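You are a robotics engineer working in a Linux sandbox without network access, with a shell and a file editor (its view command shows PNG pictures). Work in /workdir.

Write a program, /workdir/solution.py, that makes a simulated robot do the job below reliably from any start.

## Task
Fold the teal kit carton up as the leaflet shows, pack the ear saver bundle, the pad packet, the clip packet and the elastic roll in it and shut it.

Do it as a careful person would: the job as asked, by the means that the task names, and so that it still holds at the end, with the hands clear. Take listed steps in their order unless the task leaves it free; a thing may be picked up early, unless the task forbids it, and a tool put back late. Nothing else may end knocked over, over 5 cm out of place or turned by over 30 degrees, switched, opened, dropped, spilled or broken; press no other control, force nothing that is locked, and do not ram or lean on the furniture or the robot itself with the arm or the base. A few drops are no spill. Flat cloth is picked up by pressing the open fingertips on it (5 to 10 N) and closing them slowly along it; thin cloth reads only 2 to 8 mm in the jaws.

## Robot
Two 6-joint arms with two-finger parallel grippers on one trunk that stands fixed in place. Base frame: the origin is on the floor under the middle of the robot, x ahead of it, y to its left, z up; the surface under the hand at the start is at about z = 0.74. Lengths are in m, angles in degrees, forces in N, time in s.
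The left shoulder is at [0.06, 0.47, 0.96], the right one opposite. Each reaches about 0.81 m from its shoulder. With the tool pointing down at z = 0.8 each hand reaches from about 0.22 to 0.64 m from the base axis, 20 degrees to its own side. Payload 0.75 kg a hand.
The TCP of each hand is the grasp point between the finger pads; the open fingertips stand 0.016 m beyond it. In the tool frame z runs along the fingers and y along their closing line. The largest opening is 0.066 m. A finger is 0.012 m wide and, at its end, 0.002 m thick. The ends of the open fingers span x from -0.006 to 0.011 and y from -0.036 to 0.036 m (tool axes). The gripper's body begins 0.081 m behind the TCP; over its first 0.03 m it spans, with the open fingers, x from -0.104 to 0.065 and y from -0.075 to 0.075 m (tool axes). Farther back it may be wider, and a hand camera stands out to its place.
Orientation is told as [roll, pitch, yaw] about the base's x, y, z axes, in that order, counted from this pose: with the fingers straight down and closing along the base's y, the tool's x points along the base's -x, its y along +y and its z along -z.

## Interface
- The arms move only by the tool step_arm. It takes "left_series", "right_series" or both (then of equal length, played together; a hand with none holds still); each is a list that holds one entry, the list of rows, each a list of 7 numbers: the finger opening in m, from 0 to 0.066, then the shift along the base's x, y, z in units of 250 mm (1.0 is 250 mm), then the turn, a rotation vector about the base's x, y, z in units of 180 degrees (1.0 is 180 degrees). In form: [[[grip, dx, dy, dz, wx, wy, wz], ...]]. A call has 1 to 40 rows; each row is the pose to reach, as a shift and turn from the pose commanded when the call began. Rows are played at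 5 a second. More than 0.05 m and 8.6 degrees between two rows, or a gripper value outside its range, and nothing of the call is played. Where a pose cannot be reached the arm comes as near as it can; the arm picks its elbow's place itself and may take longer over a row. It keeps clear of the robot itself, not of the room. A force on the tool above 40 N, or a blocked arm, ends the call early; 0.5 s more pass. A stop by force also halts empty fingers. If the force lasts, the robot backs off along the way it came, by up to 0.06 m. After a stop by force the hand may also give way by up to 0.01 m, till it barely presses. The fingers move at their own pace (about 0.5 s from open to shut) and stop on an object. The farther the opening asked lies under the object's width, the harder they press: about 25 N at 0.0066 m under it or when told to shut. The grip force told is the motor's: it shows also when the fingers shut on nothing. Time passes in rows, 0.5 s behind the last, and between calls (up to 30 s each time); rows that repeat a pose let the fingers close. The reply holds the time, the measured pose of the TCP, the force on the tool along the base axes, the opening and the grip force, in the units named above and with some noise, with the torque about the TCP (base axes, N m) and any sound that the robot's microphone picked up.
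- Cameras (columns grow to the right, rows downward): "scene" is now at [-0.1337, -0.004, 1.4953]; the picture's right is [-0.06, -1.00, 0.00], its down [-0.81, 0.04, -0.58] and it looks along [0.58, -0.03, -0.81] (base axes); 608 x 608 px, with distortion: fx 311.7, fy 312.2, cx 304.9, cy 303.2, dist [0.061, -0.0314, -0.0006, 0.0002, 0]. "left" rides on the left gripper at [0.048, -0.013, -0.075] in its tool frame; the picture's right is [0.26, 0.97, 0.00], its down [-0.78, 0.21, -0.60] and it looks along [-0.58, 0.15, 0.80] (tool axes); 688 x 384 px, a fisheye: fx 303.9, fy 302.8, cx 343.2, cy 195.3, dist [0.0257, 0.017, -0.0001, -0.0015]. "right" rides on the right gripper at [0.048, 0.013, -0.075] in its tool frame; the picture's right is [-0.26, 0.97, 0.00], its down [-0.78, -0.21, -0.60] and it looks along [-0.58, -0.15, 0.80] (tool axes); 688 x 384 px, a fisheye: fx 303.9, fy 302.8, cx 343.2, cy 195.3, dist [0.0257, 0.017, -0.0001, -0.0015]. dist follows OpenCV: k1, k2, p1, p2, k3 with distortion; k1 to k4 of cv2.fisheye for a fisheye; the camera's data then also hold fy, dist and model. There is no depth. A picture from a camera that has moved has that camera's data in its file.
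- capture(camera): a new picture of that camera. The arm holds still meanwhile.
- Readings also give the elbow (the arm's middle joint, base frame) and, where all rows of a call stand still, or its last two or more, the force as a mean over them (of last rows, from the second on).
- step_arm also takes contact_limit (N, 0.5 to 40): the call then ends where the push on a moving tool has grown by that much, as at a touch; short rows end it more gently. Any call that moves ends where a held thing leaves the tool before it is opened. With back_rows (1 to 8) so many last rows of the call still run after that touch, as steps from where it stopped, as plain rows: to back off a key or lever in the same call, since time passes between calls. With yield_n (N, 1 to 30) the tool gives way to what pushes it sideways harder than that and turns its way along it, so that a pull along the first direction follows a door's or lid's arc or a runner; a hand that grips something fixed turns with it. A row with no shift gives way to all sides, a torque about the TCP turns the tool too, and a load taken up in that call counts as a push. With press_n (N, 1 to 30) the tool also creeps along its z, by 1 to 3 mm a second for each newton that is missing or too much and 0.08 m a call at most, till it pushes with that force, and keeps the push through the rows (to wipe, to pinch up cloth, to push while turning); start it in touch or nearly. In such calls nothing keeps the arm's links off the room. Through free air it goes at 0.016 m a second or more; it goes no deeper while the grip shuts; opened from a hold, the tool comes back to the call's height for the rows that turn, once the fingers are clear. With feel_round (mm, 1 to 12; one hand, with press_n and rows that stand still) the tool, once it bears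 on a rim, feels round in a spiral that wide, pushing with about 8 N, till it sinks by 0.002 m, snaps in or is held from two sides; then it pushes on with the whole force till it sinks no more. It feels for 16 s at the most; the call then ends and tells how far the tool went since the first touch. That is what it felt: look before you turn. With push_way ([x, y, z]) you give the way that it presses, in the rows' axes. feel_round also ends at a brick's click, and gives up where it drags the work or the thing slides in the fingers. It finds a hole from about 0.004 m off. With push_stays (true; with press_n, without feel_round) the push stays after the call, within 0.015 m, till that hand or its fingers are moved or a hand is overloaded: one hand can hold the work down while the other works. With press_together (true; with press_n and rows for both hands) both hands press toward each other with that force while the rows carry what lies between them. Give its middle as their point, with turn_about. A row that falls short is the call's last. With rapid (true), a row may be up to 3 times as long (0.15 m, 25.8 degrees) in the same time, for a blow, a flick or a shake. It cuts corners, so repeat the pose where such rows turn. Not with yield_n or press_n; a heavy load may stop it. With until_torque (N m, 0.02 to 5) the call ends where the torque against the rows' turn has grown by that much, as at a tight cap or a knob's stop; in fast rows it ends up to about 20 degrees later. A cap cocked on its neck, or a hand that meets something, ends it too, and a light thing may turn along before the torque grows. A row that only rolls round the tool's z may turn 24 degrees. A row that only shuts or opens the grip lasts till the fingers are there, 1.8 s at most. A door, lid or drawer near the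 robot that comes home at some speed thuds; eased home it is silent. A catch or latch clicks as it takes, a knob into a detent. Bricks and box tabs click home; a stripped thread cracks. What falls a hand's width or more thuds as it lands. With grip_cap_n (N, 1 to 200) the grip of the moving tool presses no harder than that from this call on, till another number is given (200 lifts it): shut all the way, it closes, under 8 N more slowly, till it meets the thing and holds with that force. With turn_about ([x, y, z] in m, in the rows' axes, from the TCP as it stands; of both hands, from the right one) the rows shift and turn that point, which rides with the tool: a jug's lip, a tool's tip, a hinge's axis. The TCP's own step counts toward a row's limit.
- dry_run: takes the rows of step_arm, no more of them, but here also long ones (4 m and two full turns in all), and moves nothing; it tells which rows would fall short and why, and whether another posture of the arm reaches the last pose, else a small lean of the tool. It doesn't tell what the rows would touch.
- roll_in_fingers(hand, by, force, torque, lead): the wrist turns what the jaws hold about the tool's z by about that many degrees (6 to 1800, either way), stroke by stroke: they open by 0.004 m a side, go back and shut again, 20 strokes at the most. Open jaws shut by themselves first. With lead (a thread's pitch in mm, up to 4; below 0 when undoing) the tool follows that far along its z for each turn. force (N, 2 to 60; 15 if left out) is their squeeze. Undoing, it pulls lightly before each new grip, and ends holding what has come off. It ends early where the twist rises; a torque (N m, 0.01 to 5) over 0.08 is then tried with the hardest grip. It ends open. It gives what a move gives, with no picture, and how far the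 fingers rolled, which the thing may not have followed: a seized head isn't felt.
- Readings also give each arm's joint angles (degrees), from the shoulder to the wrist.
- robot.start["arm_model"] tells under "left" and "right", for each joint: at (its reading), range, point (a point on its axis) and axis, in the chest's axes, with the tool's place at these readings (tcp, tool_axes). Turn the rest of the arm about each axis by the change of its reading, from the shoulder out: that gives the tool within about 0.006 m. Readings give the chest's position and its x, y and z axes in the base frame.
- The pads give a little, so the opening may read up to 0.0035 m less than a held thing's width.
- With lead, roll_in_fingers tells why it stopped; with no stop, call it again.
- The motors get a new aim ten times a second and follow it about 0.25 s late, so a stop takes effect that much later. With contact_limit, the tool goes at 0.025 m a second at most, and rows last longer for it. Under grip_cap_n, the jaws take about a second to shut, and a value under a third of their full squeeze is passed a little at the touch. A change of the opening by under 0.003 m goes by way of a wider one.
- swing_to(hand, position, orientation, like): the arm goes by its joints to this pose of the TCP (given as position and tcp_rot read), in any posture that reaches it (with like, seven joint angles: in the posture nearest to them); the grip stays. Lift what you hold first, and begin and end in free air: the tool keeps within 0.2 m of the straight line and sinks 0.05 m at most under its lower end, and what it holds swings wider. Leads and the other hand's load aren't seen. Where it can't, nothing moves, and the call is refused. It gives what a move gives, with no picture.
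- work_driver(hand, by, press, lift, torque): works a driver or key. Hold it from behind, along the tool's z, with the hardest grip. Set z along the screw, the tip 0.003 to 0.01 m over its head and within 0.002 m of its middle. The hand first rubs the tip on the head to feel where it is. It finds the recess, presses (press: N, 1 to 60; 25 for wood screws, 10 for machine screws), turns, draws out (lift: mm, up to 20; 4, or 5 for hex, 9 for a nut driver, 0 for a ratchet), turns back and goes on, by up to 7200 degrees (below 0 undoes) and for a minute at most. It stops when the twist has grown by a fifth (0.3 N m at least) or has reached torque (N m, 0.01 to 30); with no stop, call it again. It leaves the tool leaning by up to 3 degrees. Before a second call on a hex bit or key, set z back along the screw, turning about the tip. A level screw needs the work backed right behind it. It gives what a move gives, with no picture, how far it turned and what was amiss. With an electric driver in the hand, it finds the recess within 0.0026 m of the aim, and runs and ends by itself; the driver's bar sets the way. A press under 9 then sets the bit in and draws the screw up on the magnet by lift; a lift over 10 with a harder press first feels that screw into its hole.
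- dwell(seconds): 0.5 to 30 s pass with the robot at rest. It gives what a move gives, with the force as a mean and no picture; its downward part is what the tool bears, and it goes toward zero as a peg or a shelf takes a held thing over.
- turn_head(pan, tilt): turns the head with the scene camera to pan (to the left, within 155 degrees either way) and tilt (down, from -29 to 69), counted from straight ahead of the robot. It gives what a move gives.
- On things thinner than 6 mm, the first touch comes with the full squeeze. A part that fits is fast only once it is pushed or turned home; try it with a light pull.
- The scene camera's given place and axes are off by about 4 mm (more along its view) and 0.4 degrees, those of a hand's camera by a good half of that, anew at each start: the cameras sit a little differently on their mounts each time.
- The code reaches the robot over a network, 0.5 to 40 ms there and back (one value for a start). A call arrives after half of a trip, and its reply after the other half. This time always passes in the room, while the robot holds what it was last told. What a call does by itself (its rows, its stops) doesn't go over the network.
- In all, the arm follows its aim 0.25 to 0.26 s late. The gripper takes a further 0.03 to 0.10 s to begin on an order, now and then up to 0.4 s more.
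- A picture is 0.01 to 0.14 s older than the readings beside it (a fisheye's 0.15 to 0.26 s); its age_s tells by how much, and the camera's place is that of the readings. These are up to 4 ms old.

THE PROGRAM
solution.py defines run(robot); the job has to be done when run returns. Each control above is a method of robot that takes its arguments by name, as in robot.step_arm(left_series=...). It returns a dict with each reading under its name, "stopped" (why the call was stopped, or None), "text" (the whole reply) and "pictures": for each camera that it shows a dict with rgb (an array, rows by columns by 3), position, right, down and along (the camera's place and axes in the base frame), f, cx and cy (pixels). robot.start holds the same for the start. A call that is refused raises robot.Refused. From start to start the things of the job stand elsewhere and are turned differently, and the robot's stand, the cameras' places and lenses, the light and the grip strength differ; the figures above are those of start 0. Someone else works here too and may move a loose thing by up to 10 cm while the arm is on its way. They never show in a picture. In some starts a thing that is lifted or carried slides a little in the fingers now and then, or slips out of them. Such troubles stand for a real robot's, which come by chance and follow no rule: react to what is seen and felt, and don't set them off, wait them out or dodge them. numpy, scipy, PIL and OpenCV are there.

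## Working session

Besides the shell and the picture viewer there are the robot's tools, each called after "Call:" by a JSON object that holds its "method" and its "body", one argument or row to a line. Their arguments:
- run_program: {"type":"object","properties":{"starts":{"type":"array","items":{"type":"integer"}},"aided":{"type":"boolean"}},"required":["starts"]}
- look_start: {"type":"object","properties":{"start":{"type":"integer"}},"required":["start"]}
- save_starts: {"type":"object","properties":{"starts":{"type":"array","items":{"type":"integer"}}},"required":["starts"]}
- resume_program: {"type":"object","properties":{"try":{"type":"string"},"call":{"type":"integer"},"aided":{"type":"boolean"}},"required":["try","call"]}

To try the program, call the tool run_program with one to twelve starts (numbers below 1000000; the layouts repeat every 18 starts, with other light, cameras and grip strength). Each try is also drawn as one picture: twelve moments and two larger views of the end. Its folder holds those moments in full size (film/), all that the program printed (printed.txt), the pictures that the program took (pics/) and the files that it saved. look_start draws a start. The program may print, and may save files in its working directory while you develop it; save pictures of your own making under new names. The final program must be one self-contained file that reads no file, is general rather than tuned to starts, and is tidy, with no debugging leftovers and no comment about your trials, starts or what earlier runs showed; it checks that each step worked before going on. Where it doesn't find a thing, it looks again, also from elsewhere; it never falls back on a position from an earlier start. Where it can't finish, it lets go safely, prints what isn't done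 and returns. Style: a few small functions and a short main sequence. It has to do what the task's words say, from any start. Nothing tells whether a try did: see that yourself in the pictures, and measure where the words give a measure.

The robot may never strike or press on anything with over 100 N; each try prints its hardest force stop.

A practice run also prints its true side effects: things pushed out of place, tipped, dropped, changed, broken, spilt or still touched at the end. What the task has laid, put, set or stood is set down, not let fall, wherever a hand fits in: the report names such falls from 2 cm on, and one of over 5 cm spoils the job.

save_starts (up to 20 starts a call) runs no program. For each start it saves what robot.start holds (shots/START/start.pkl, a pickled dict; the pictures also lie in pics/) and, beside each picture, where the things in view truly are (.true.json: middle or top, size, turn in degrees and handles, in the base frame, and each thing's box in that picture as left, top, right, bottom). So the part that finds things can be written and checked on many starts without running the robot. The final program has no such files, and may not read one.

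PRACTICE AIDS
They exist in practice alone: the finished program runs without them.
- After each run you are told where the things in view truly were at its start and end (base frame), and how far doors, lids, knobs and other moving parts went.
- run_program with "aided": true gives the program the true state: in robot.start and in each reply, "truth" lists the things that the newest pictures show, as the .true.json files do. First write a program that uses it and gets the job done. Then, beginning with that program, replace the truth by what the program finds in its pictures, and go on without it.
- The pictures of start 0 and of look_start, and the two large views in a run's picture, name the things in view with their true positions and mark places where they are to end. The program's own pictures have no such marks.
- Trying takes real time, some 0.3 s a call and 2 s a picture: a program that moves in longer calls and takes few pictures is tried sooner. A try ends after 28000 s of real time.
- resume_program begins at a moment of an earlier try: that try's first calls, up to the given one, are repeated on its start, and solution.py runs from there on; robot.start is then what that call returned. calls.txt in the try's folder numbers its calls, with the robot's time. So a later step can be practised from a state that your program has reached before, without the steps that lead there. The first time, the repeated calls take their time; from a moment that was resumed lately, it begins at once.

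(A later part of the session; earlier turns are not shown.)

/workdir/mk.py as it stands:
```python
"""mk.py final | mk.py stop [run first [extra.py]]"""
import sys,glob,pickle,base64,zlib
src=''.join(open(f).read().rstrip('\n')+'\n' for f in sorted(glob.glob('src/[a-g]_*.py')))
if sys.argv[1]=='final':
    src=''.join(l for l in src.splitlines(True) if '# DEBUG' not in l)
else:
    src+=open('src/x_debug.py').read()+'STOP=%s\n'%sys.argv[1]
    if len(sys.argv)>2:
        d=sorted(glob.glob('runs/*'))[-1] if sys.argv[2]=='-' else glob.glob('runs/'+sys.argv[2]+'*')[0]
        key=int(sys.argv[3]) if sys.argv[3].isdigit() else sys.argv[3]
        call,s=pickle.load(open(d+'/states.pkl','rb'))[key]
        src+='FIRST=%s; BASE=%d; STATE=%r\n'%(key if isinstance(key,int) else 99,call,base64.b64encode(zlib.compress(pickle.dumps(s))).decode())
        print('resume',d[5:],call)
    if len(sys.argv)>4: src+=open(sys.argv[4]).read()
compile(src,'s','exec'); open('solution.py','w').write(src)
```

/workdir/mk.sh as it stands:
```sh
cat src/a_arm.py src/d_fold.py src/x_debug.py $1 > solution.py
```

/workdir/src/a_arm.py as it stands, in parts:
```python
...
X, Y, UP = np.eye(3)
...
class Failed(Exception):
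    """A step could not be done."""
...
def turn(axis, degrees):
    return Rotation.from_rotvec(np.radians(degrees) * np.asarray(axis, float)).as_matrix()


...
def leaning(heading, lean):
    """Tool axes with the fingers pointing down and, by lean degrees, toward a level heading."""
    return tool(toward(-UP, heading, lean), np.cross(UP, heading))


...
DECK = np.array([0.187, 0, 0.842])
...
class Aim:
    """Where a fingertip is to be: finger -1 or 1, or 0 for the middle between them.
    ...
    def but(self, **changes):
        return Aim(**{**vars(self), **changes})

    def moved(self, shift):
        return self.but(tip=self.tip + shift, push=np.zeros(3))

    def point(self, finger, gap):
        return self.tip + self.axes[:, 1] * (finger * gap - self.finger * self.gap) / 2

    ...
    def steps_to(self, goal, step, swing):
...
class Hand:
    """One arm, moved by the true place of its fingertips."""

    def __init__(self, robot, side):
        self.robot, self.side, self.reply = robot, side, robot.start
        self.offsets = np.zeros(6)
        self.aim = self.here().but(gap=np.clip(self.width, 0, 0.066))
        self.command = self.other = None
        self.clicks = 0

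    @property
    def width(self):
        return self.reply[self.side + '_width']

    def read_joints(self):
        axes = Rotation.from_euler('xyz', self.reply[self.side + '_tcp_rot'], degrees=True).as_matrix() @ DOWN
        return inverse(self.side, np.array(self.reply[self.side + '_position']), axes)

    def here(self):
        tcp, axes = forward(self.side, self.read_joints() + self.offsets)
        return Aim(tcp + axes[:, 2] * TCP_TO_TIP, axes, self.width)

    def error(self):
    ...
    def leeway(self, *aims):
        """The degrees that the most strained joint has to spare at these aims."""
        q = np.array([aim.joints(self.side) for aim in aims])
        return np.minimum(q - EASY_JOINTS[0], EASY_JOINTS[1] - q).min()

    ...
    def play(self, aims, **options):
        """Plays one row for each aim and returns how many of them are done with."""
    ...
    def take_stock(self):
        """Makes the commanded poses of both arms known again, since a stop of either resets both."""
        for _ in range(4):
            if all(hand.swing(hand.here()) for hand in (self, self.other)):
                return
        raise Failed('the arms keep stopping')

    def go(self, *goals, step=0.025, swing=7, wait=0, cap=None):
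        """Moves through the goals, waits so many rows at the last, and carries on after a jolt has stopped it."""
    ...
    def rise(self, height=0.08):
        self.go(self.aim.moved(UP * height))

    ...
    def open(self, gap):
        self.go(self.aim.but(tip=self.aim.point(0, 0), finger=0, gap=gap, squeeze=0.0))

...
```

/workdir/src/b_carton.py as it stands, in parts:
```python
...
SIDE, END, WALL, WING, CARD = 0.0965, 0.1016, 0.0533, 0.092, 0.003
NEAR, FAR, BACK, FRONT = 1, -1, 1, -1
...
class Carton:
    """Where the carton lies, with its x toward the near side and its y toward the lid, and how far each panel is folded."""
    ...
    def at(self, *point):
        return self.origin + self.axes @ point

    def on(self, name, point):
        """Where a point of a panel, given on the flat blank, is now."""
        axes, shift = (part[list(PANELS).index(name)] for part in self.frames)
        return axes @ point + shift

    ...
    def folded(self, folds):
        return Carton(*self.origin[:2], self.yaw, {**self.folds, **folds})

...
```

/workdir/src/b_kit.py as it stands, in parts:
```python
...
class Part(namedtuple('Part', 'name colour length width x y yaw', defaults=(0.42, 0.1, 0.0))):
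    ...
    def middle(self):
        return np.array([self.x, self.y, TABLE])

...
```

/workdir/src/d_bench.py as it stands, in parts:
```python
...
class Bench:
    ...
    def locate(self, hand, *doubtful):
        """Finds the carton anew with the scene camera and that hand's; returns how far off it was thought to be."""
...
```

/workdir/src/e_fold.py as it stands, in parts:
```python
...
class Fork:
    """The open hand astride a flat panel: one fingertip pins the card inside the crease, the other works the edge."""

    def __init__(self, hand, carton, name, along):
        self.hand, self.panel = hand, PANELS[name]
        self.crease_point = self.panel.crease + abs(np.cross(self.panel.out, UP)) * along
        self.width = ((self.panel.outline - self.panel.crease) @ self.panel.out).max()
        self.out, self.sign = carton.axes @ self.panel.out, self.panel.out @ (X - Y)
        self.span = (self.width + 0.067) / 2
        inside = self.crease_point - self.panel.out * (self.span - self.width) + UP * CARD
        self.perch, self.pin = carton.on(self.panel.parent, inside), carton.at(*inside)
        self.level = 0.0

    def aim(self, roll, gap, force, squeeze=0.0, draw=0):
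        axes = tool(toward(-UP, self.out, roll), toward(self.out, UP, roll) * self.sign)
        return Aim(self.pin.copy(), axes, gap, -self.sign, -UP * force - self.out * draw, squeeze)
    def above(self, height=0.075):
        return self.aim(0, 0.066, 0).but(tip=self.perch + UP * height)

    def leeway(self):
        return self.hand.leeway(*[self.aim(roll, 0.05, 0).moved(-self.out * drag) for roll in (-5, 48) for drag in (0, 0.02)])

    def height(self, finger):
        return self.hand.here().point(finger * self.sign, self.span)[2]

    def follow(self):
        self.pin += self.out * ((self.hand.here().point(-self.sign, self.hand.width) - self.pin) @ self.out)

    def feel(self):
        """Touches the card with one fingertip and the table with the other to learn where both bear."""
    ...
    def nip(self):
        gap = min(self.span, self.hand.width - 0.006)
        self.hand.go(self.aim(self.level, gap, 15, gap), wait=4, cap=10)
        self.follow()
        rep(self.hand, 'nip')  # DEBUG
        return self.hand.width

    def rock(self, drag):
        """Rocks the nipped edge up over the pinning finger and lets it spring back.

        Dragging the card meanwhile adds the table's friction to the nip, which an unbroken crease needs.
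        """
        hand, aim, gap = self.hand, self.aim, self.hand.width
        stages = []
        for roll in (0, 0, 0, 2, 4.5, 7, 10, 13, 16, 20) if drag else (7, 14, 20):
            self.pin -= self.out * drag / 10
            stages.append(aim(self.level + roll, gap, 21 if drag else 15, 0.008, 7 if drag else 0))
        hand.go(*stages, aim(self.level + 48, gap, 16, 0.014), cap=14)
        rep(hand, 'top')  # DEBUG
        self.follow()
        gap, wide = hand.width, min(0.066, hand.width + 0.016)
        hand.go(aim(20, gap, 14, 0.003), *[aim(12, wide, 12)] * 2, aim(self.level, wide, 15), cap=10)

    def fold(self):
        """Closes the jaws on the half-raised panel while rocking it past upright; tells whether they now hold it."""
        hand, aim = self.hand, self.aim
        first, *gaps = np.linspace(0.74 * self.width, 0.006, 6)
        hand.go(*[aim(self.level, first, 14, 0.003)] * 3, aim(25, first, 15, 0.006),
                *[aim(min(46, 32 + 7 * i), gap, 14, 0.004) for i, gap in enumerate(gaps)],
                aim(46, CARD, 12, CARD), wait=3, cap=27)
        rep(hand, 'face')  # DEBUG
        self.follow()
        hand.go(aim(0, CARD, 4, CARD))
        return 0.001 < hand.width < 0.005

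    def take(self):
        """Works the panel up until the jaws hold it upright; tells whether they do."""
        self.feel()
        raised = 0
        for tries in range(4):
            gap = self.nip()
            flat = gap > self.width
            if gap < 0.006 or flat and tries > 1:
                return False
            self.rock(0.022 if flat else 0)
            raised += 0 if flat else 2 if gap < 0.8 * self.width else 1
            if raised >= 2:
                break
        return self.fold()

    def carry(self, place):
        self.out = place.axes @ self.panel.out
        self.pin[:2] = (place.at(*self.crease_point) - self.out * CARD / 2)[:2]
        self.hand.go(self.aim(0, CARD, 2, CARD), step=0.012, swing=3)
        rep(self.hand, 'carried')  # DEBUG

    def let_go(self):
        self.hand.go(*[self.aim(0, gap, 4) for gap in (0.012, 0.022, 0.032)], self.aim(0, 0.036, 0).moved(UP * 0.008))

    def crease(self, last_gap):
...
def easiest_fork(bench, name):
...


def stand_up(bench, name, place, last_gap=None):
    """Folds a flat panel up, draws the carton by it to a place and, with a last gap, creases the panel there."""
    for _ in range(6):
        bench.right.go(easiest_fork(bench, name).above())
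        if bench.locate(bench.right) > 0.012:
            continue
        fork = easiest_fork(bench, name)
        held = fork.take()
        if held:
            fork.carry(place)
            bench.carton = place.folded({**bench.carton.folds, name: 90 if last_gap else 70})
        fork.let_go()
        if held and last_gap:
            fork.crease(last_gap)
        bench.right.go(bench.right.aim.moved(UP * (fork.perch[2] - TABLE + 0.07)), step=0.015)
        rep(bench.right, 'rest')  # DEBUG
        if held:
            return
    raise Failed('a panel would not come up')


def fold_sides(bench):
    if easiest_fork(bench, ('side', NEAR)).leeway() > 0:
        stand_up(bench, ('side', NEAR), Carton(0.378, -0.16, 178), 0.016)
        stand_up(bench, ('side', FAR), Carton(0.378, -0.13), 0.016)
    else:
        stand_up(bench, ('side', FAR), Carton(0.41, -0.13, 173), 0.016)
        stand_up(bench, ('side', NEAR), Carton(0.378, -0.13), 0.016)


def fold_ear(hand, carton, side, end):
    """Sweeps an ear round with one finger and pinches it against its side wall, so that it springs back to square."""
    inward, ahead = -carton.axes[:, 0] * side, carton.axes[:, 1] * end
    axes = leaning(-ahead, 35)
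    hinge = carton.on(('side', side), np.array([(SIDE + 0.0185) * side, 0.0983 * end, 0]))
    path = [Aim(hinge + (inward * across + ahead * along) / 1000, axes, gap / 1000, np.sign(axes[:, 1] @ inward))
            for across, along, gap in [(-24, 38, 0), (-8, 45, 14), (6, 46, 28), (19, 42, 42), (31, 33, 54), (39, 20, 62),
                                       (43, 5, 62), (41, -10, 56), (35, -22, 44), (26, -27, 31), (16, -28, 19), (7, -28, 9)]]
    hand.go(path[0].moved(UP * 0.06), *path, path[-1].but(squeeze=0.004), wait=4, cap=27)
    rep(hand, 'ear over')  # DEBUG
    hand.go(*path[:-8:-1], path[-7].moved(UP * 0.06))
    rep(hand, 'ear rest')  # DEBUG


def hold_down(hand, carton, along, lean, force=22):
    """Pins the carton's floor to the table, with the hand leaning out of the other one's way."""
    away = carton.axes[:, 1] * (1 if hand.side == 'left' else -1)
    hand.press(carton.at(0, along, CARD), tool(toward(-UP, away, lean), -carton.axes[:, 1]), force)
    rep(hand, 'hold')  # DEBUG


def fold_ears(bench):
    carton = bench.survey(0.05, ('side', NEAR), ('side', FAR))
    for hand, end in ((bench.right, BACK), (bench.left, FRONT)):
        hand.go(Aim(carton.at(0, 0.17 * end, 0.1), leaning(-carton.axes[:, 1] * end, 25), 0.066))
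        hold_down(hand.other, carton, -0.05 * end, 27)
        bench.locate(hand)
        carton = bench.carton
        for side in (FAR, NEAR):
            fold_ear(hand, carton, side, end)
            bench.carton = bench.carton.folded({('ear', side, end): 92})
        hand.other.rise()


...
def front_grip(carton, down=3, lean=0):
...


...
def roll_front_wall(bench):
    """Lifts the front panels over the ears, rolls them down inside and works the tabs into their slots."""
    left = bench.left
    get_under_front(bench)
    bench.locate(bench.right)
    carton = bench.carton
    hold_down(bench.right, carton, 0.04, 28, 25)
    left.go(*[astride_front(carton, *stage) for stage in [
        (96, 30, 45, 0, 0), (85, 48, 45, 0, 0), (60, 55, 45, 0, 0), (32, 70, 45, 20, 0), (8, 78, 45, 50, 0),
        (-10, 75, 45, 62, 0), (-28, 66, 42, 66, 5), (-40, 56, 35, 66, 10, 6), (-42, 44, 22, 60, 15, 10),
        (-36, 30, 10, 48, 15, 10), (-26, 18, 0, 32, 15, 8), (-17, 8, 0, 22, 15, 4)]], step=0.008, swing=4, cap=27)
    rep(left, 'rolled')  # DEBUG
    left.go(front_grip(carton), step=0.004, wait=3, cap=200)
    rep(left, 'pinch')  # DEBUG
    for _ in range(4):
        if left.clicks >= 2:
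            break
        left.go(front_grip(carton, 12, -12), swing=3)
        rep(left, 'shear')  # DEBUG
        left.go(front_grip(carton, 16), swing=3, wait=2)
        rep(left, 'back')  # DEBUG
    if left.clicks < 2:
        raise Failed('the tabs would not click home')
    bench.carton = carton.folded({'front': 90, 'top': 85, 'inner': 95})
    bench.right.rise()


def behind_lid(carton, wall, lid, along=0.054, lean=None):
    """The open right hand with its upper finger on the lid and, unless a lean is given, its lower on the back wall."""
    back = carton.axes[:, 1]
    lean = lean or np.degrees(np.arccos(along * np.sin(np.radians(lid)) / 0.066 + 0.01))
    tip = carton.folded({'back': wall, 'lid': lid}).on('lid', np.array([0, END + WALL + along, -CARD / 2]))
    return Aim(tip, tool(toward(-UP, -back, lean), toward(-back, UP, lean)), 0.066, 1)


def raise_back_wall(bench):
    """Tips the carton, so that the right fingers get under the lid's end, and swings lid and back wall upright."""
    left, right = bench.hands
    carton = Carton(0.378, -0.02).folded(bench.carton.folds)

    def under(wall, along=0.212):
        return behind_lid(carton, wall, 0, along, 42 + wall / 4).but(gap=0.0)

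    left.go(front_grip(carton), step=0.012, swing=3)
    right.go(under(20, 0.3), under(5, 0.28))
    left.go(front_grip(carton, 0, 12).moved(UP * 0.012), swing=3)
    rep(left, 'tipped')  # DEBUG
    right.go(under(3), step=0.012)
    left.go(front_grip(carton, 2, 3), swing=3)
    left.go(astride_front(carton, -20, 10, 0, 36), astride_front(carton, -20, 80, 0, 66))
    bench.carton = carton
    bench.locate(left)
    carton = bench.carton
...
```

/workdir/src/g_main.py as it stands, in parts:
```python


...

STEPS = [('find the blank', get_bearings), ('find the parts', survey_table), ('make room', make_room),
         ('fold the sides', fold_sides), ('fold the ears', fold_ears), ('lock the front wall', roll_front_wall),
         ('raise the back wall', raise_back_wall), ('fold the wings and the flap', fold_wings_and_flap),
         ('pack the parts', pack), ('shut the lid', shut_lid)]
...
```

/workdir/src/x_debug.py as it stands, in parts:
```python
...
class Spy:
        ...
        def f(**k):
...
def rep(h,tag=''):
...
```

View /workdir/pics/a.png

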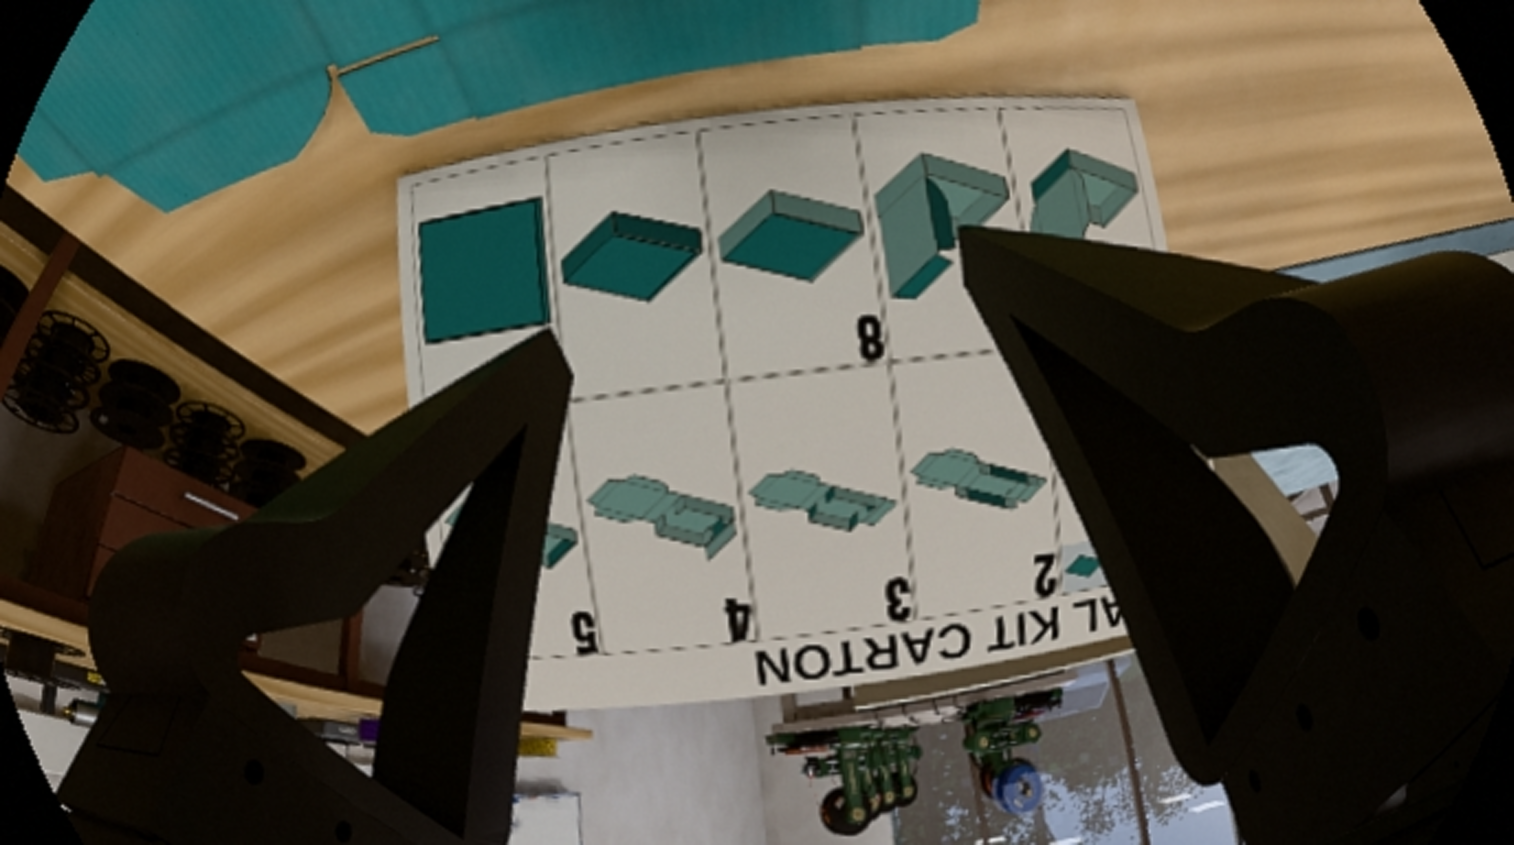

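```bash
cd /workdir && nproc && python3 - <<'E'
import re
p='src/a_arm.py'; s=open(p).read()
s=s.replace('''    def read_joints(self):''','''    @property
    def grip(self):
        return self.reply[self.side + '_grip_force']

    def read_joints(self):''')
open(p,'w').write(s)
p='src/e_fold.py'; s=open(p).read()
s=s.replace('''        return self.hand.leeway(*[self.aim(roll, 0.05, 0).moved(-self.out * drag) for roll in (-5, 48) for drag in (0, 0.02)])
''','''        """Degrees that the joints have to spare, or less where the hand comes close to the robot's deck."""
        aims = [self.aim(roll, 0.05, 0).moved(-self.out * drag) for roll in (-5, 48) for drag in (0, 0.02)]
        return min(self.hand.leeway(*aims), 400 * (self.above().point(0, 0)[0] - DECK[0] - 0.088))
''')
a=s.index('    def rock(self, drag):'); b=s.index('    def fold(self):')
s=s[:a]+'''    def rock(self, drag):
        """Rocks the nipped edge up over the pinning finger and lets it spring back; tells whether the edge came along.

        Dragging the card meanwhile adds the table's friction to the nip, which an unbroken crease needs.
        """
        hand, aim, gap = self.hand, self.aim, self.hand.width
        stages = [aim(self.level + 1, gap, 21, 0.0015)] * 2 if drag else []
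        for roll in (1, 1, 1.5, 2.5, 4.5, 7, 10, 13, 16, 20) if drag else (7, 14, 20):
            self.pin -= self.out * drag / 10
            stages.append(aim(self.level + roll, gap, 21 if drag else 15, 0.008, 7 if drag else 0))
        hand.go(*stages, aim(self.level + 48, gap, 16, 0.014), cap=14)
        rep(hand, 'top')  # DEBUG
        self.follow()
        held, gap, wide = hand.grip > 5, hand.width, min(0.066, hand.width + 0.016)
        hand.go(aim(20, gap, 14, 0.003), *[aim(12, wide, 12)] * 2, aim(self.level, wide, 15), cap=10)
        return held

'''+s[b:]
a=s.index('        raised = 0\n'); b=s.index('    def carry(self')
s=s[:a]+'''        for drag in (0.022, 0, 0):
            gap = self.nip()
            if gap < 0.7 * self.width:
                break
            if not self.rock(drag) and gap > 0.8 * self.width:
                return False
        return gap > 0.001 and self.fold()

'''+s[b:]
s=s.replace('''    for _ in range(6):
        bench.right.go(easiest_fork(bench, name).above())
        if bench.locate(bench.right) > 0.012:
            continue
''','''    for _ in range(8):
        bench.right.go(easiest_fork(bench, name).above())
        if bench.locate(bench.right, name) > 0.012:
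            continue
''')
s=s.replace('''Carton(0.378, -0.16, 178), 0.016)''','''Carton(0.378, -0.16, 178), 0.02)''').replace('Carton(0.378, -0.13), 0.016','Carton(0.382, -0.125), 0.02').replace('173), 0.016','173), 0.02')
a=s.index('def fold_ear('); b=s.index('def hold_down(')
s=s[:a]+'''# The sweeping fingertip's way round an ear's crease: mm inward and along the side wall, the gap, and the sideways lean.
SWEEP = [(-31, 38, 0, 15), (-13, 45, 12, 12), (4, 46, 26, 6), (19, 42, 42, 0), (31, 33, 54, 0), (39, 20, 62, 0),
         (43, 5, 62, 0), (41, -10, 56, 0), (35, -22, 44, 0), (26, -27, 31, 0), (16, -28, 19, 0), (7, -28, 9, 0)]


def fold_ear(bench, hand, side, end):
    """Sweeps an ear round with one finger and pinches it against its side wall, so that it springs back to square."""
    for tries in range(3):
        if tries:
            bench.locate(hand)
        carton = bench.carton
        inward, ahead = -carton.axes[:, 0] * side, carton.axes[:, 1] * end
        hinge = carton.on(('side', side), np.array([(SIDE + 0.0185) * side, 0.0983 * end, 0]))
        path = [Aim(hinge + (inward * across + ahead * along) / 1000, turn(np.cross(UP, inward), lean) @ leaning(-ahead, 35),
                    gap / 1000, -side * end) for across, along, gap, lean in SWEEP]
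        start = path[0].moved(-inward * 0.007 * tries)
        hand.go(start.moved(UP * 0.06), start, *path[1:], path[-1].but(squeeze=0.004), wait=4, cap=27)
        rep(hand, 'ear over')  # DEBUG
        pinched = hand.grip > 3 and hand.width > 0.0055
        hand.go(*path[:-8:-1], path[-7].moved(UP * 0.06))
        rep(hand, 'ear rest')  # DEBUG
        if pinched:
            bench.carton = carton.folded({('ear', side, end): 92})
            return
    raise Failed('an ear would not fold')


'''+s[b:]
s=s.replace('''        carton = bench.carton
        for side in (FAR, NEAR):
            fold_ear(hand, carton, side, end)
            bench.carton = bench.carton.folded({('ear', side, end): 92})
        hand.other.rise()
''','''        for side in (FAR, NEAR):
            fold_ear(bench, hand, side, end)
        hand.other.rise()
        carton = bench.carton
''')
a=s.index('''    for _ in range(4):
        if left.clicks'''); b=s.index('def behind_lid(')
s=s[:a]+'''    bench.right.rise()
    bench.carton = Carton(0.378, -0.02).folded({**carton.folds, 'front': 90, 'top': 85, 'inner': 95})
    bench.right.go(bench.right.aim.moved(UP * 0.02))
    left.go(front_grip(bench.carton), step=0.012, swing=3)
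    rep(left, 'drawn')  # DEBUG


def lock_tabs(bench):
    """Shears the doubled front wall to and fro in the left fingers until both tabs have clicked into their slots."""
    left, carton = bench.left, bench.carton
    if left.clicks < 2:
        hold_down(bench.right, carton, 0.06, 28, 25)
        for force in (12, 15, 18, 18, 20):
            if left.clicks < 2:
                left.go(front_grip(carton, force, -12), swing=3)
                rep(left, 'shear')  # DEBUG
                left.go(front_grip(carton, force + 4), swing=3, wait=2)
                rep(left, 'back')  # DEBUG
        bench.right.rise()
    if left.clicks < 2:
        raise Failed('the tabs would not click home')


'''+s[b:]
s=s.replace('''    carton = Carton(0.378, -0.02).folded(bench.carton.folds)

    def under''','''    carton = bench.carton

    def under''').replace('''    left.go(front_grip(carton), step=0.012, swing=3)
    right.go(under(20''','''    right.go(under(20''').replace('"""Lifts the front panels over the ears, rolls them down inside and works the tabs into their slots."""','"""Lifts the front panels over the ears, rolls them down inside and draws the carton by them to the middle."""')
open(p,'w').write(s)
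p='src/g_main.py'; s=open(p).read()
s=s.replace("('lock the front wall', roll_front_wall),\n         ","('roll the front wall', roll_front_wall),\n         ('lock its tabs', lock_tabs), ")
open(p,'w').write(s)
E
cat > t.py <<'E'
import glob,numpy as np
src=''.join(open(f).read() for f in sorted(glob.glob('src/[a-g]_*.py')))
exec(''.join(l for l in src.splitlines(True) if '# DEBUG' not in l))
L=[(.444,-.228,170),(.325,-.341,161),(.467,-.305,160),(.389,-.296,169),(.319,-.191,176),(.374,-.347,174),(.304,-.138,181),(.392,-.112,157),(.487,-.317,185),(.416,-.192,147),(.315,-.141,184),(.391,-.295,188),(.493,-.318,175),(.419,-.347,159),(.41,-.268,211),(.357,-.235,206),(.319,-.16,172),(.311,-.159,170),(.378,-.16,178),(.41,-.13,173)]
class B: pass
b=B(); b.right=Hand.__new__(Hand); b.right.side='right'
for i,l in enumerate(L):
    b.carton=Carton(*l); print(i,l,*['%.0f@%.2f'%(f.leeway(),f.crease_point[1]) for f in (easiest_fork(b,('side',s)) for s in (NEAR,FAR))])
c=Carton(.38,-.12)
for side in (1,-1):
  for end in (1,-1): print(np.sign(leaning(-c.axes[:,1]*end,35)[:,1]@(-c.axes[:,0]*side)),-side*end)
E
python3 t.py; python3 mk.py 8 054 3
```

```text
2
0 (0.444, -0.228, 170) 13@0.00 9@0.00
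1 (0.325, -0.341, 161) -19@-0.06 11@-0.06
2 (0.467, -0.305, 160) 15@0.00 12@0.00
3 (0.389, -0.296, 169) 2@-0.06 15@0.00
4 (0.319, -0.191, 176) -30@-0.06 20@0.00
5 (0.374, -0.347, 174) -7@-0.06 8@-0.02
6 (0.304, -0.138, 181) -37@0.06 20@0.00
7 (0.392, -0.112, 157) 5@-0.02 12@0.00
8 (0.487, -0.317, 185) 10@0.00 2@0.02
9 (0.416, -0.192, 147) 15@0.00 19@0.00
10 (0.315, -0.141, 184) -31@0.06 18@0.00
11 (0.391, -0.295, 188) -2@0.02 12@0.00
12 (0.493, -0.318, 175) 10@0.00 6@0.04
13 (0.419, -0.347, 159) 11@-0.02 17@0.00
14 (0.41, -0.268, 211) 6@0.06 7@0.06
15 (0.357, -0.235, 206) -3@0.06 11@0.00
16 (0.319, -0.16, 172) -28@-0.06 23@0.00
17 (0.311, -0.159, 170) -30@-0.06 24@0.00
18 (0.378, -0.16, 178) -7@-0.06 12@0.00
19 (0.41, -0.13, 173) 5@0.00 10@0.04
-1.0 -1
1.0 1
1.0 1
-1.0 -1
resume 054_start108 59
```

```bash
cd /workdir && sed -i "s/NEAR)).leeway() > 0:/NEAR)).leeway() > 4:/" src/e_fold.py && python3 mk.py 8 054 3
```

```text
resume 054_start108 59
```

Call:
{"method": "resume_program", "body": {
  "try": "054_start108",
  "call": 59,
  "aided": true
}}

```text
start 108: the program ran to its end; ended at 191 s after 62 calls; force stops 0; side effects: none; picture: runs/057_start108/film.png
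truly, at the start (base frame, m): teal kit carton middle [0.444, -0.228, 0.741], turned 170.0 degrees; ear saver bundle middle [0.297, 0.033, 0.75], turned 141.0 degrees; teal kit carton inside top [0.444, -0.23, 0.743], turned 170.0 degrees; pad packet middle [0.518, 0.07, 0.751], turned 31.0 degrees; clip packet middle [0.508, 0.167, 0.751], turned -26.0 degrees; elastic roll middle [0.254, 0.193, 0.75], turned -111.0 degrees; wide pad middle [0.245, 0.28, 0.749], turned -85.0 degrees; shield visor middle [0.499, 0.39, 0.82], turned -93.0 degrees; chin guard middle [0.391, 0.39, 0.747], turned -88.0 degrees; wide pad middle [0.245, 0.35, 0.749], turned -88.0 degrees; teal kit carton inner wall middle [0.478, -0.044, 0.741], turned to 0.0 degrees (shut 90.0, open 0.0); teal kit carton right side middle [0.323, -0.206, 0.741], turned to 0.0 degrees (shut 90.0, open 0.0); teal kit carton right front ear middle [0.346, -0.081, 0.741], turned to -0.0 degrees (shut 90.0, open 0.0); teal kit carton wall top middle [0.472, -0.073, 0.741], turned to -0.0 degrees (shut 90.0, open 0.0); temple pad middle [0.3, 0.415, 0.749], turned -86.0 degrees; teal kit carton front wall middle [0.467, -0.102, 0.741], turned to -0.0 degrees (shut 90.0, open 0.0)
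truly, at the end (base frame, m): teal kit carton middle [0.591, -0.227, 0.742], turned 176.0 degrees; ear saver bundle middle [0.31, 0.185, 0.75], turned 91.0 degrees; teal kit carton inside top [0.591, -0.229, 0.743], turned 176.0 degrees; pad packet middle [0.443, 0.189, 0.751], turned -90.0 degrees; clip packet middle [0.508, 0.167, 0.751], turned -26.0 degrees; elastic roll middle [0.254, 0.193, 0.75], turned -111.0 degrees; teal kit carton right side middle [0.468, -0.219, 0.742], turned to 0.9 degrees (shut 90.0, open 0.0); teal kit carton right back ear middle [0.461, -0.347, 0.742], turned to 0.4 degrees (shut 90.0, open 0.0); teal kit carton back wall middle [0.583, -0.355, 0.742], turned to -0.0 degrees (shut 90.0, open 0.0); teal kit carton right front ear middle [0.477, -0.092, 0.742], turned to 0.4 degrees (shut 90.0, open 0.0); temple pad middle [0.3, 0.415, 0.749], turned -86.0 degrees; teal kit carton right lid wing middle [0.462, -0.474, 0.742], turned to 0.1 degrees (shut 90.0, open 0.0); wide pad middle [0.245, 0.42, 0.749], turned -94.0 degrees; temple pad middle [0.3, 0.48, 0.749], turned -93.0 degrees; wide pad middle [0.245, 0.35, 0.749], turned -88.0 degrees; chin guard middle [0.391, 0.39, 0.747], turned -88.0 degrees
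truly, parts that move: teal kit carton inner wall turns from 90 (shut) to 0 (open) degrees: 0 at the start, 0 to 0 on the way, -0 at the end; teal kit carton right side turns from 90 (shut) to 0 (open) degrees: 0 at the start, 0 to 0.9 on the way, 0.9 at the end; teal kit carton right front ear turns from 90 (shut) to 0 (open) degrees: -0 at the start, -0 to 0.4 on the way, 0.4 at the end; teal kit carton wall top turns from 90 (shut) to 0 (open) degrees: -0 at the start, -0 to -0 on the way, -0 at the end; teal kit carton front wall turns from 90 (shut) to 0 (open) degrees: -0 at the start, -0 to 0.2 on the way, 0.1 at the end; teal kit carton right lid wing turns from 90 (shut) to 0 (open) degrees: 0 at the start, 0 to 0.1 on the way, 0.1 at the end; teal kit carton right back ear turns from 90 (shut) to 0 (open) degrees: 0 at the start, 0 to 0.4 on the way, 0.4 at the end; teal kit carton left front ear turns from 90 (shut) to 0 (open) degrees: -0 at the start, -0 to -0 on the way, -0 at the end
```

```bash
cd /workdir && cat $(ls -d runs/*|tail -1)/out.txt
```

```text
64 see 438,-231/168.9 err -6,-3/-1.1 rs=-0(0)
68 table 0.9 card 2.9 level -2.7 r e-2,-1,0 F14 g65.8/0 C444,-228,741/170/0
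69 nip r e-3,-1,0 F11 g58.0/9 
70 top r e1,0,-4 F8 g43.7/0 C465,-230,741/170/0
73 rest r e0,0,-1 F-2 g36.4/0 C483,-230,741/171/0
76 see 477,-233/170.7 err -6,-3/-0.3 rs=-0(0)
79 see 477,-233/170.7 err -6,-3/-0.3 rs=0(0)
83 table 0.3 card 2.8 level -3.2 r e-2,-2,0 F9 g65.8/0 
84 nip r e-5,-1,0 F13 g53.3/9 
85 top r e1,-1,-5 F7 g38.7/0 C502,-230,741/172/0
88 rest r e0,0,-1 F-1 g35.9/0 C518,-230,742/173/0
91 see 513,-233/172.1 err -5,-3/-0.9 rs=-1(-0)
94 see 513,-235/172.2 err -5,-5/-0.8 rs=-0(-0)
98 table 0.2 card 2.4 level -2.8 r e-2,-1,0 F11 g65.8/0 
99 nip r e-3,-1,0 F10 g58.2/8 
100 top r e2,0,-4 F8 g43.7/0 C537,-231,741/173/0
103 rest r e1,0,-1 F-2 g36.1/0 C556,-230,741/175/0
106 see 550,-235/173.8 err -6,-5/-1.2 rs=0(0)
109 see 551,-235/173.8 err -5,-5/-1.2 rs=-0(0)
113 table 0.1 card 2.3 level -2.8 r e-2,-1,0 F12 g65.8/0 
114 nip r e-3,-1,0 F11 g59.0/10 
115 top r e1,1,-4 F8 g44.2/0 C572,-228,741/175/0
118 rest r e0,0,-1 F-1 g35.6/0 C591,-227,742/176/0
121 see 586,-232/175.6 err -5,-5/-0.4 rs=1(1)
FAILED a panel would not come up
```

```bash
cd /workdir && cat > ex.py <<'E'
def hs(f,tag): rep(f.hand,'%s pin %.1f out %.1f in %.1f'%(tag,(f.height(-1)-.74)*1e3,(f.hand.here().point(f.sign,f.hand.width)[2]-.74)*1e3,-(f.hand.here().point(-f.sign,f.hand.width)-f.ref-TRUE['']['centre'])@f.out*1e3))
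def EXTRA(b):
    h=b.right; b.carton=Carton(.388,-.16,177.4,{('side',1):86}); N=('side',FAR)
    for rows in ([(1,.0015,0),(1,.008,0),(1,.008,1),(1.5,.008,1),(2.5,.008,1),(4.5,.008,1),(7,.008,1),(10,.008,1)],
                 [(0.5,.004,0),(1,.004,0),(2,.004,0),(4.5,.008,0),(7,.008,0),(10,.008,0),(13,.008,0),(16,.008,0)],
                 [(0,.004,1),(2,.006,1),(4.5,.01,1),(7,.012,1),(10,.012,1),(13,.012,1),(16,.012,1),(20,.012,1),(25,.012,1)]):
        h.go(easiest_fork(b,N).above()); b.locate(h); f=easiest_fork(b,N); f.ref=b.carton.at(*f.crease_point)-TRUE['']['centre']
        f.feel(); gap=f.nip(); hs(f,'nip')
        for roll,sq,d in rows:
            f.pin-=f.out*.0022*d; h.play(h.aim.steps_to(f.aim(f.level+roll,gap,21,sq,7*d),.025,7),grip_cap_n=14); hs(f,'roll %g'%roll)
        h.go(f.aim(5,.066,10)); h.rise(.02)
E
python3 mk.py 0 054 3 ex.py
```

```text
resume 054_start108 59
```

Call:
{"method": "resume_program", "body": {
  "try": "054_start108",
  "call": 88,
  "aided": true
}}

```text
start 108: the program ran to its end; ended at 224 s after 57 calls; force stops 0; side effects: none; picture: runs/058_start108/film.png
truly, at the start (base frame, m): teal kit carton middle [0.444, -0.228, 0.741], turned 170.0 degrees; ear saver bundle middle [0.297, 0.033, 0.75], turned 141.0 degrees; teal kit carton inside top [0.444, -0.23, 0.743], turned 170.0 degrees; pad packet middle [0.518, 0.07, 0.751], turned 31.0 degrees; clip packet middle [0.508, 0.167, 0.751], turned -26.0 degrees; elastic roll middle [0.254, 0.193, 0.75], turned -111.0 degrees; wide pad middle [0.245, 0.28, 0.749], turned -85.0 degrees; shield visor middle [0.499, 0.39, 0.82], turned -93.0 degrees; chin guard middle [0.391, 0.39, 0.747], turned -88.0 degrees; wide pad middle [0.245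, 0.35, 0.749], turned -88.0 degrees; teal kit carton inner wall middle [0.478, -0.044, 0.741], turned to 0.0 degrees (shut 90.0, open 0.0); teal kit carton right side middle [0.323, -0.206, 0.741], turned to 0.0 degrees (shut 90.0, open 0.0); teal kit carton right front ear middle [0.346, -0.081, 0.741], turned to -0.0 degrees (shut 90.0, open 0.0); teal kit carton wall top middle [0.472, -0.073, 0.741], turned to -0.0 degrees (shut 90.0, open 0.0); temple pad middle [0.3, 0.415, 0.749], turned -86.0 degrees; teal kit carton front wall middle [0.467, -0.102, 0.741], turned to -0.0 degrees (shut 90.0, open 0.0)
truly, at the end (base frame, m): teal kit carton middle [0.333, -0.158, 0.741], turned 179.0 degrees; ear saver bundle middle [0.31, 0.185, 0.75], turned 91.0 degrees; teal kit carton inside top [0.333, -0.16, 0.743], turned 179.0 degrees; pad packet middle [0.443, 0.189, 0.751], turned -90.0 degrees; clip packet middle [0.508, 0.167, 0.751], turned -26.0 degrees; elastic roll middle [0.254, 0.193, 0.75], turned -111.0 degrees; teal kit carton left side middle [0.456, -0.161, 0.744], turned to 5.5 degrees (shut 90.0, open 0.0); teal kit carton left front ear middle [0.459, -0.033, 0.744], turned to 0.3 degrees (shut 90.0, open 0.0); teal kit carton left back ear middle [0.453, -0.288, 0.744], turned to 0.3 degrees (shut 90.0, open 0.0); teal kit carton front wall middle [0.336, -0.03, 0.742], turned to 0.1 degrees (shut 90.0, open 0.0); teal kit carton back wall middle [0.33, -0.286, 0.741], turned to -0.0 degrees (shut 90.0, open 0.0); teal kit carton wall top middle [0.337, 0.0, 0.742], turned to -0.1 degrees (shut 90.0, open 0.0); temple pad middle [0.3, 0.415, 0.749], turned -86.0 degrees; wide pad middle [0.245, 0.42, 0.749], turned -94.0 degrees; temple pad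 middle [0.3, 0.48, 0.749], turned -93.0 degrees; wide pad middle [0.245, 0.35, 0.749], turned -88.0 degrees
truly, parts that move: teal kit carton inner wall turns from 90 (shut) to 0 (open) degrees: 0 at the start, 0 to 0 on the way, -0 at the end; teal kit carton right side turns from 90 (shut) to 0 (open) degrees: 0 at the start, 0 to 86.1 on the way, 85.2 at the end; teal kit carton right front ear turns from 90 (shut) to 0 (open) degrees: -0 at the start, -0 to -0 on the way, -0 at the end; teal kit carton wall top turns from 90 (shut) to 0 (open) degrees: -0 at the start, -0.1 to -0 on the way, -0.1 at the end; teal kit carton front wall turns from 90 (shut) to 0 (open) degrees: -0 at the start, -0 to 0.5 on the way, 0.1 at the end; teal kit carton left side turns from 90 (shut) to 0 (open) degrees: 0.3 at the start, 0 to 20.1 on the way, 5.5 at the end; teal kit carton left front ear turns from 90 (shut) to 0 (open) degrees: 0.5 at the start, 0.3 to 0.5 on the way, 0.3 at the end; teal kit carton left back ear turns from 90 (shut) to 0 (open) degrees: 0.2 at the start, 0.2 to 0.4 on the way, 0.3 at the end
```

```bash
cd /workdir && cat $(ls -d runs/*|tail -1)/out.txt
```

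```text
64 see 389,-160/177.4 err -4,-2/-0.6
68 table 0.2 card 2.6 level -2.5 r e-1,-1,0 F10 g65.8/0 rs=86 C394,-158,741/178/0
69 nip r e0,-1,0 F8 g57.7/8 
69 nip pin 2.6 out 0.1 in 6.5 r e0,-1,0 F8 g57.7/8 
70 roll 1 pin 2.5 out 0.9 in 6.7 r e-1,-2,0 F8 g57.7/5 
71 roll 1 pin 2.4 out 0.8 in 6.8 r e-2,-2,0 F14 g57.5/13 
72 roll 1 pin 2.7 out 0.4 in 3.2 r e-7,-1,0 F11 g54.1/12 C383,-159,741/178/0
73 roll 1.5 pin 2.4 out 0.2 in 2.5 r e-7,-1,0 F12 g53.8/10 C381,-159,741/178/0
74 roll 2.5 pin 2.6 out 1.7 in 2.5 r e-7,-1,0 F12 g53.3/9 ls=2 C379,-159,741/178/0
75 roll 4.5 pin 2.3 out 3.1 in 1.6 r e-7,-2,0 F11 g52.8/8 ls=4 C376,-160,741/179/0
76 roll 7 pin 2.4 out 5.6 in 1.7 r e-8,-2,0 F11 g52.8/6 ls=6 C373,-159,741/179/0
77 roll 10 pin 2.5 out 8.5 in 1.8 r e-8,-2,0 F12 g52.5/6 ls=9 C371,-159,741/178/0
82 see 366,-159/178.1 err -5,-1/-0.9
86 table 0.0 card 2.6 level -2.6 r e-2,-2,0 F10 g65.8/0 ls=0 
87 nip r e0,-1,0 F10 g59.5/7 
87 nip pin 2.6 out -0.2 in 8.0 r e0,-1,0 F10 g59.5/7 
88 roll 0.5 pin 2.6 out 0.4 in 6.8 r e-1,-2,0 F8 g58.5/10 
89 roll 1 pin 2.7 out 0.9 in 6.9 r e-1,-2,0 F9 g58.5/9 
90 roll 2 pin 2.7 out 1.9 in 6.7 r e-1,-2,0 F10 g58.5/10 ls=2 
91 roll 4.5 pin 2.6 out 4.2 in 7.3 r e-2,-2,0 F8 g58.2/13 ls=5 
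92 roll 7 pin 2.8 out 7.1 in 7.4 r e-2,-2,0 F9 g58.2/12 ls=8 
93 roll 10 pin 2.7 out 9.8 in 6.4 r e-2,-2,0 F9 g58.0/12 ls=11 C369,-158,741/178/0
94 roll 13 pin 2.9 out 13.1 in 6.6 r e-3,-2,0 F10 g57.7/11 ls=14 
95 roll 16 pin 2.6 out 15.6 in 5.4 r e-2,-3,0 F9 g55.6/10 ls=17 
100 see 360,-160/177.9 err -5,-1/-1.1
104 table 0.1 card 2.6 level -2.4 r e-2,-2,0 F10 g65.8/0 ls=1 C365,-159,741/179/0
105 nip r e-1,-2,0 F10 g60.6/9 
105 nip pin 2.4 out -0.3 in 9.2 r e-1,-2,0 F10 g60.6/9 
106 roll 0 pin 2.8 out -0.1 in 5.4 r e-5,-3,0 F10 g57.2/3 C357,-159,741/179/0
107 roll 2 pin 2.6 out 1.3 in 4.0 r e-8,-3,0 F12 g55.4/4 C351,-160,741/179/0
108 roll 4.5 pin 3.0 out 3.8 in 4.0 r e-8,-3,0 F12 g55.4/12 ls=5 C349,-160,741/179/0
109 roll 7 pin 2.6 out 6.3 in 3.2 r e-8,-3,0 F11 g54.3/13 ls=8 C346,-160,741/179/0
110 roll 10 pin 2.6 out 9.1 in 3.3 r e-7,-3,0 F13 g54.3/13 ls=11 
111 roll 13 pin 2.4 out 11.8 in 2.9 r e-8,-3,0 F11 g53.3/13 ls=13 C342,-160,741/179/0
112 roll 16 pin 2.2 out 14.3 in 1.5 r e-8,-3,0 F11 g52.5/10 ls=16 C339,-160,741/178/0
113 roll 20 pin 2.1 out 18.0 in 2.5 r e-8,-3,-1 F10 g52.3/10 ls=20 
114 roll 25 pin 2.1 out 22.2 in 1.1 r e-8,-3,-1 F10 g50.7/0 ls=17 C335,-160,741/179/0
```

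```bash
cd /workdir && python3 - <<'E'
p='src/e_fold.py'; s=open(p).read()
a=s.index('    def rock(self, drag):'); b=s.index("        rep(hand, 'top')")
s=s[:a]+'''    def rock(self, unbroken):
        """Rocks the nipped edge up over the pinning finger and lets it spring back; tells whether the edge came along.

        An unbroken crease needs a harder nip, to which dragging the card adds the table's friction.
        """
        hand, aim, gap = self.hand, self.aim, self.hand.width
        stages = []
        for roll, force, squeeze, draw in self.FIRST_ROCK if unbroken else [(20, 18, 8, 0)]:
            self.pin -= self.out * draw / 4000
            stages.append(aim(self.level + roll, gap, force, squeeze / 1000, draw))
        hand.go(*stages, aim(self.level + 48, gap, 18, 0.014), cap=18 if unbroken else 15)
'''+s[b:]
s=s.replace('''the other works the edge."""

    def __init__''','''the other works the edge."""

    # Roll in degrees, pinning force in N, squeeze in mm and dragging force in N.
    FIRST_ROCK = [(0.3, 18, 4, 0), (0.6, 20, 4, 0), (1, 22, 4, 0), (2, 24, 5, 0), (3, 26, 7, 0), (5, 28, 9, 0), (7, 28, 10, 4),
                  (9, 28, 11, 8), (12, 28, 12, 8), (15, 28, 12, 8), (19, 28, 13, 8), (23, 28, 14, 8), (28, 26, 14, 8)]

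    def __init__''')
s=s.replace("for drag in (0.022, 0, 0):","for unbroken in (True, False, False):").replace("self.rock(drag)","self.rock(unbroken)")
s=s.replace('''        self.hand.go(*[self.aim(0, gap, 4) for gap in (0.012, 0.022, 0.032)], self.aim(0, 0.036, 0).moved(UP * 0.008))
''','''        gaps = np.minimum(self.hand.width + np.array([0.01, 0.02, 0.032]), 0.066)
        self.hand.go(*[self.aim(0, gap, 4) for gap in gaps], self.aim(0, gaps[-1], 0).moved(UP * 0.008))
''')
open(p,'w').write(s)
E
python3 mk.py 8 054 3
```

```text
resume 054_start108 59
```

Call:
{"method": "resume_program", "body": {
  "try": "054_start108",
  "call": 59,
  "aided": true
}}

```text
start 108: the program ran to its end; ended at 512 s after 226 calls; force stops 9, the hardest at 57 N; side effects: kit box is still touched; kit box front is still touched; kit box inner is still touched; picture: runs/059_start108/film.png
truly, at the start (base frame, m): teal kit carton middle [0.444, -0.228, 0.741], turned 170.0 degrees; ear saver bundle middle [0.297, 0.033, 0.75], turned 141.0 degrees; teal kit carton inside top [0.444, -0.23, 0.743], turned 170.0 degrees; pad packet middle [0.518, 0.07, 0.751], turned 31.0 degrees; clip packet middle [0.508, 0.167, 0.751], turned -26.0 degrees; elastic roll middle [0.254, 0.193, 0.75], turned -111.0 degrees; wide pad middle [0.245, 0.28, 0.749], turned -85.0 degrees; shield visor middle [0.499, 0.39, 0.82], turned -93.0 degrees; chin guard middle [0.391, 0.39, 0.747], turned -88.0 degrees; wide pad middle [0.245, 0.35, 0.749], turned -88.0 degrees; teal kit carton inner wall middle [0.478, -0.044, 0.741], turned to 0.0 degrees (shut 90.0, open 0.0); teal kit carton right side middle [0.323, -0.206, 0.741], turned to 0.0 degrees (shut 90.0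, open 0.0); teal kit carton right front ear middle [0.346, -0.081, 0.741], turned to -0.0 degrees (shut 90.0, open 0.0); teal kit carton wall top middle [0.472, -0.073, 0.741], turned to -0.0 degrees (shut 90.0, open 0.0); temple pad middle [0.3, 0.415, 0.749], turned -86.0 degrees; teal kit carton front wall middle [0.467, -0.102, 0.741], turned to -0.0 degrees (shut 90.0, open 0.0)
truly, at the end (base frame, m): teal kit carton middle [0.382, -0.037, 0.741], turned 180.0 degrees; ear saver bundle middle [0.31, 0.185, 0.75], turned 91.0 degrees; teal kit carton inside top [0.382, -0.038, 0.743], turned 180.0 degrees; pad packet middle [0.443, 0.189, 0.751], turned -90.0 degrees; clip packet middle [0.508, 0.167, 0.751], turned -26.0 degrees; elastic roll middle [0.254, 0.193, 0.75], turned -111.0 degrees; teal kit carton wall top middle [0.383, 0.061, 0.796], turned to 63.2 degrees (shut 90.0, open 0.0); teal kit carton inner wall middle [0.383, 0.059, 0.771], turned to 116.5 degrees (shut 90.0, open 0.0); teal kit carton front wall middle [0.383, 0.065, 0.768], turned to 90.3 degrees (shut 90.0, open 0.0); teal kit carton right front ear middle [0.315, 0.062, 0.769], turned to 89.8 degrees (shut 90.0, open 0.0); teal kit carton back wall middle [0.381, -0.165, 0.741], turned to 0.1 degrees (shut 90.0, open 0.0); teal kit carton right back ear middle [0.313, -0.128, 0.769], turned to 102.5 degrees (shut 90.0, open 0.0); teal kit carton left back ear middle [0.449, -0.133, 0.768], turned to 93.5 degrees (shut 90.0, open 0.0); teal kit carton left front ear middle [0.45, 0.061, 0.768], turned to 89.8 degrees (shut 90.0, open 0.0); teal kit carton left side middle [0.478, -0.037, 0.768], turned to 90.3 degrees (shut 90.0, open 0.0); teal kit carton right side middle [0.285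, -0.036, 0.768], turned to 88.1 degrees (shut 90.0, open 0.0)
truly, parts that move: teal kit carton inner wall turns from 90 (shut) to 0 (open) degrees: 0 at the start, -0.2 to 121.3 on the way, 116.5 at the end; teal kit carton right side turns from 90 (shut) to 0 (open) degrees: 0 at the start, 0 to 148.5 on the way, 88.1 at the end; teal kit carton right front ear turns from 90 (shut) to 0 (open) degrees: -0 at the start, -29.8 to 172 on the way, 89.8 at the end; teal kit carton wall top turns from 90 (shut) to 0 (open) degrees: -0 at the start, -0.3 to 64.5 on the way, 63.2 at the end; teal kit carton front wall turns from 90 (shut) to 0 (open) degrees: -0 at the start, -0.5 to 90.6 on the way, 90.3 at the end; teal kit carton right lid wing turns from 90 (shut) to 0 (open) degrees: 0 at the start, 0 to 0.2 on the way, 0.2 at the end; teal kit carton right back ear turns from 90 (shut) to 0 (open) degrees: 0 at the start, -30 to 172 on the way, 102.5 at the end; teal kit carton back wall turns from 90 (shut) to 0 (open) degrees: -0 at the start, -3.5 to 0.7 on the way, 0.1 at the end
```

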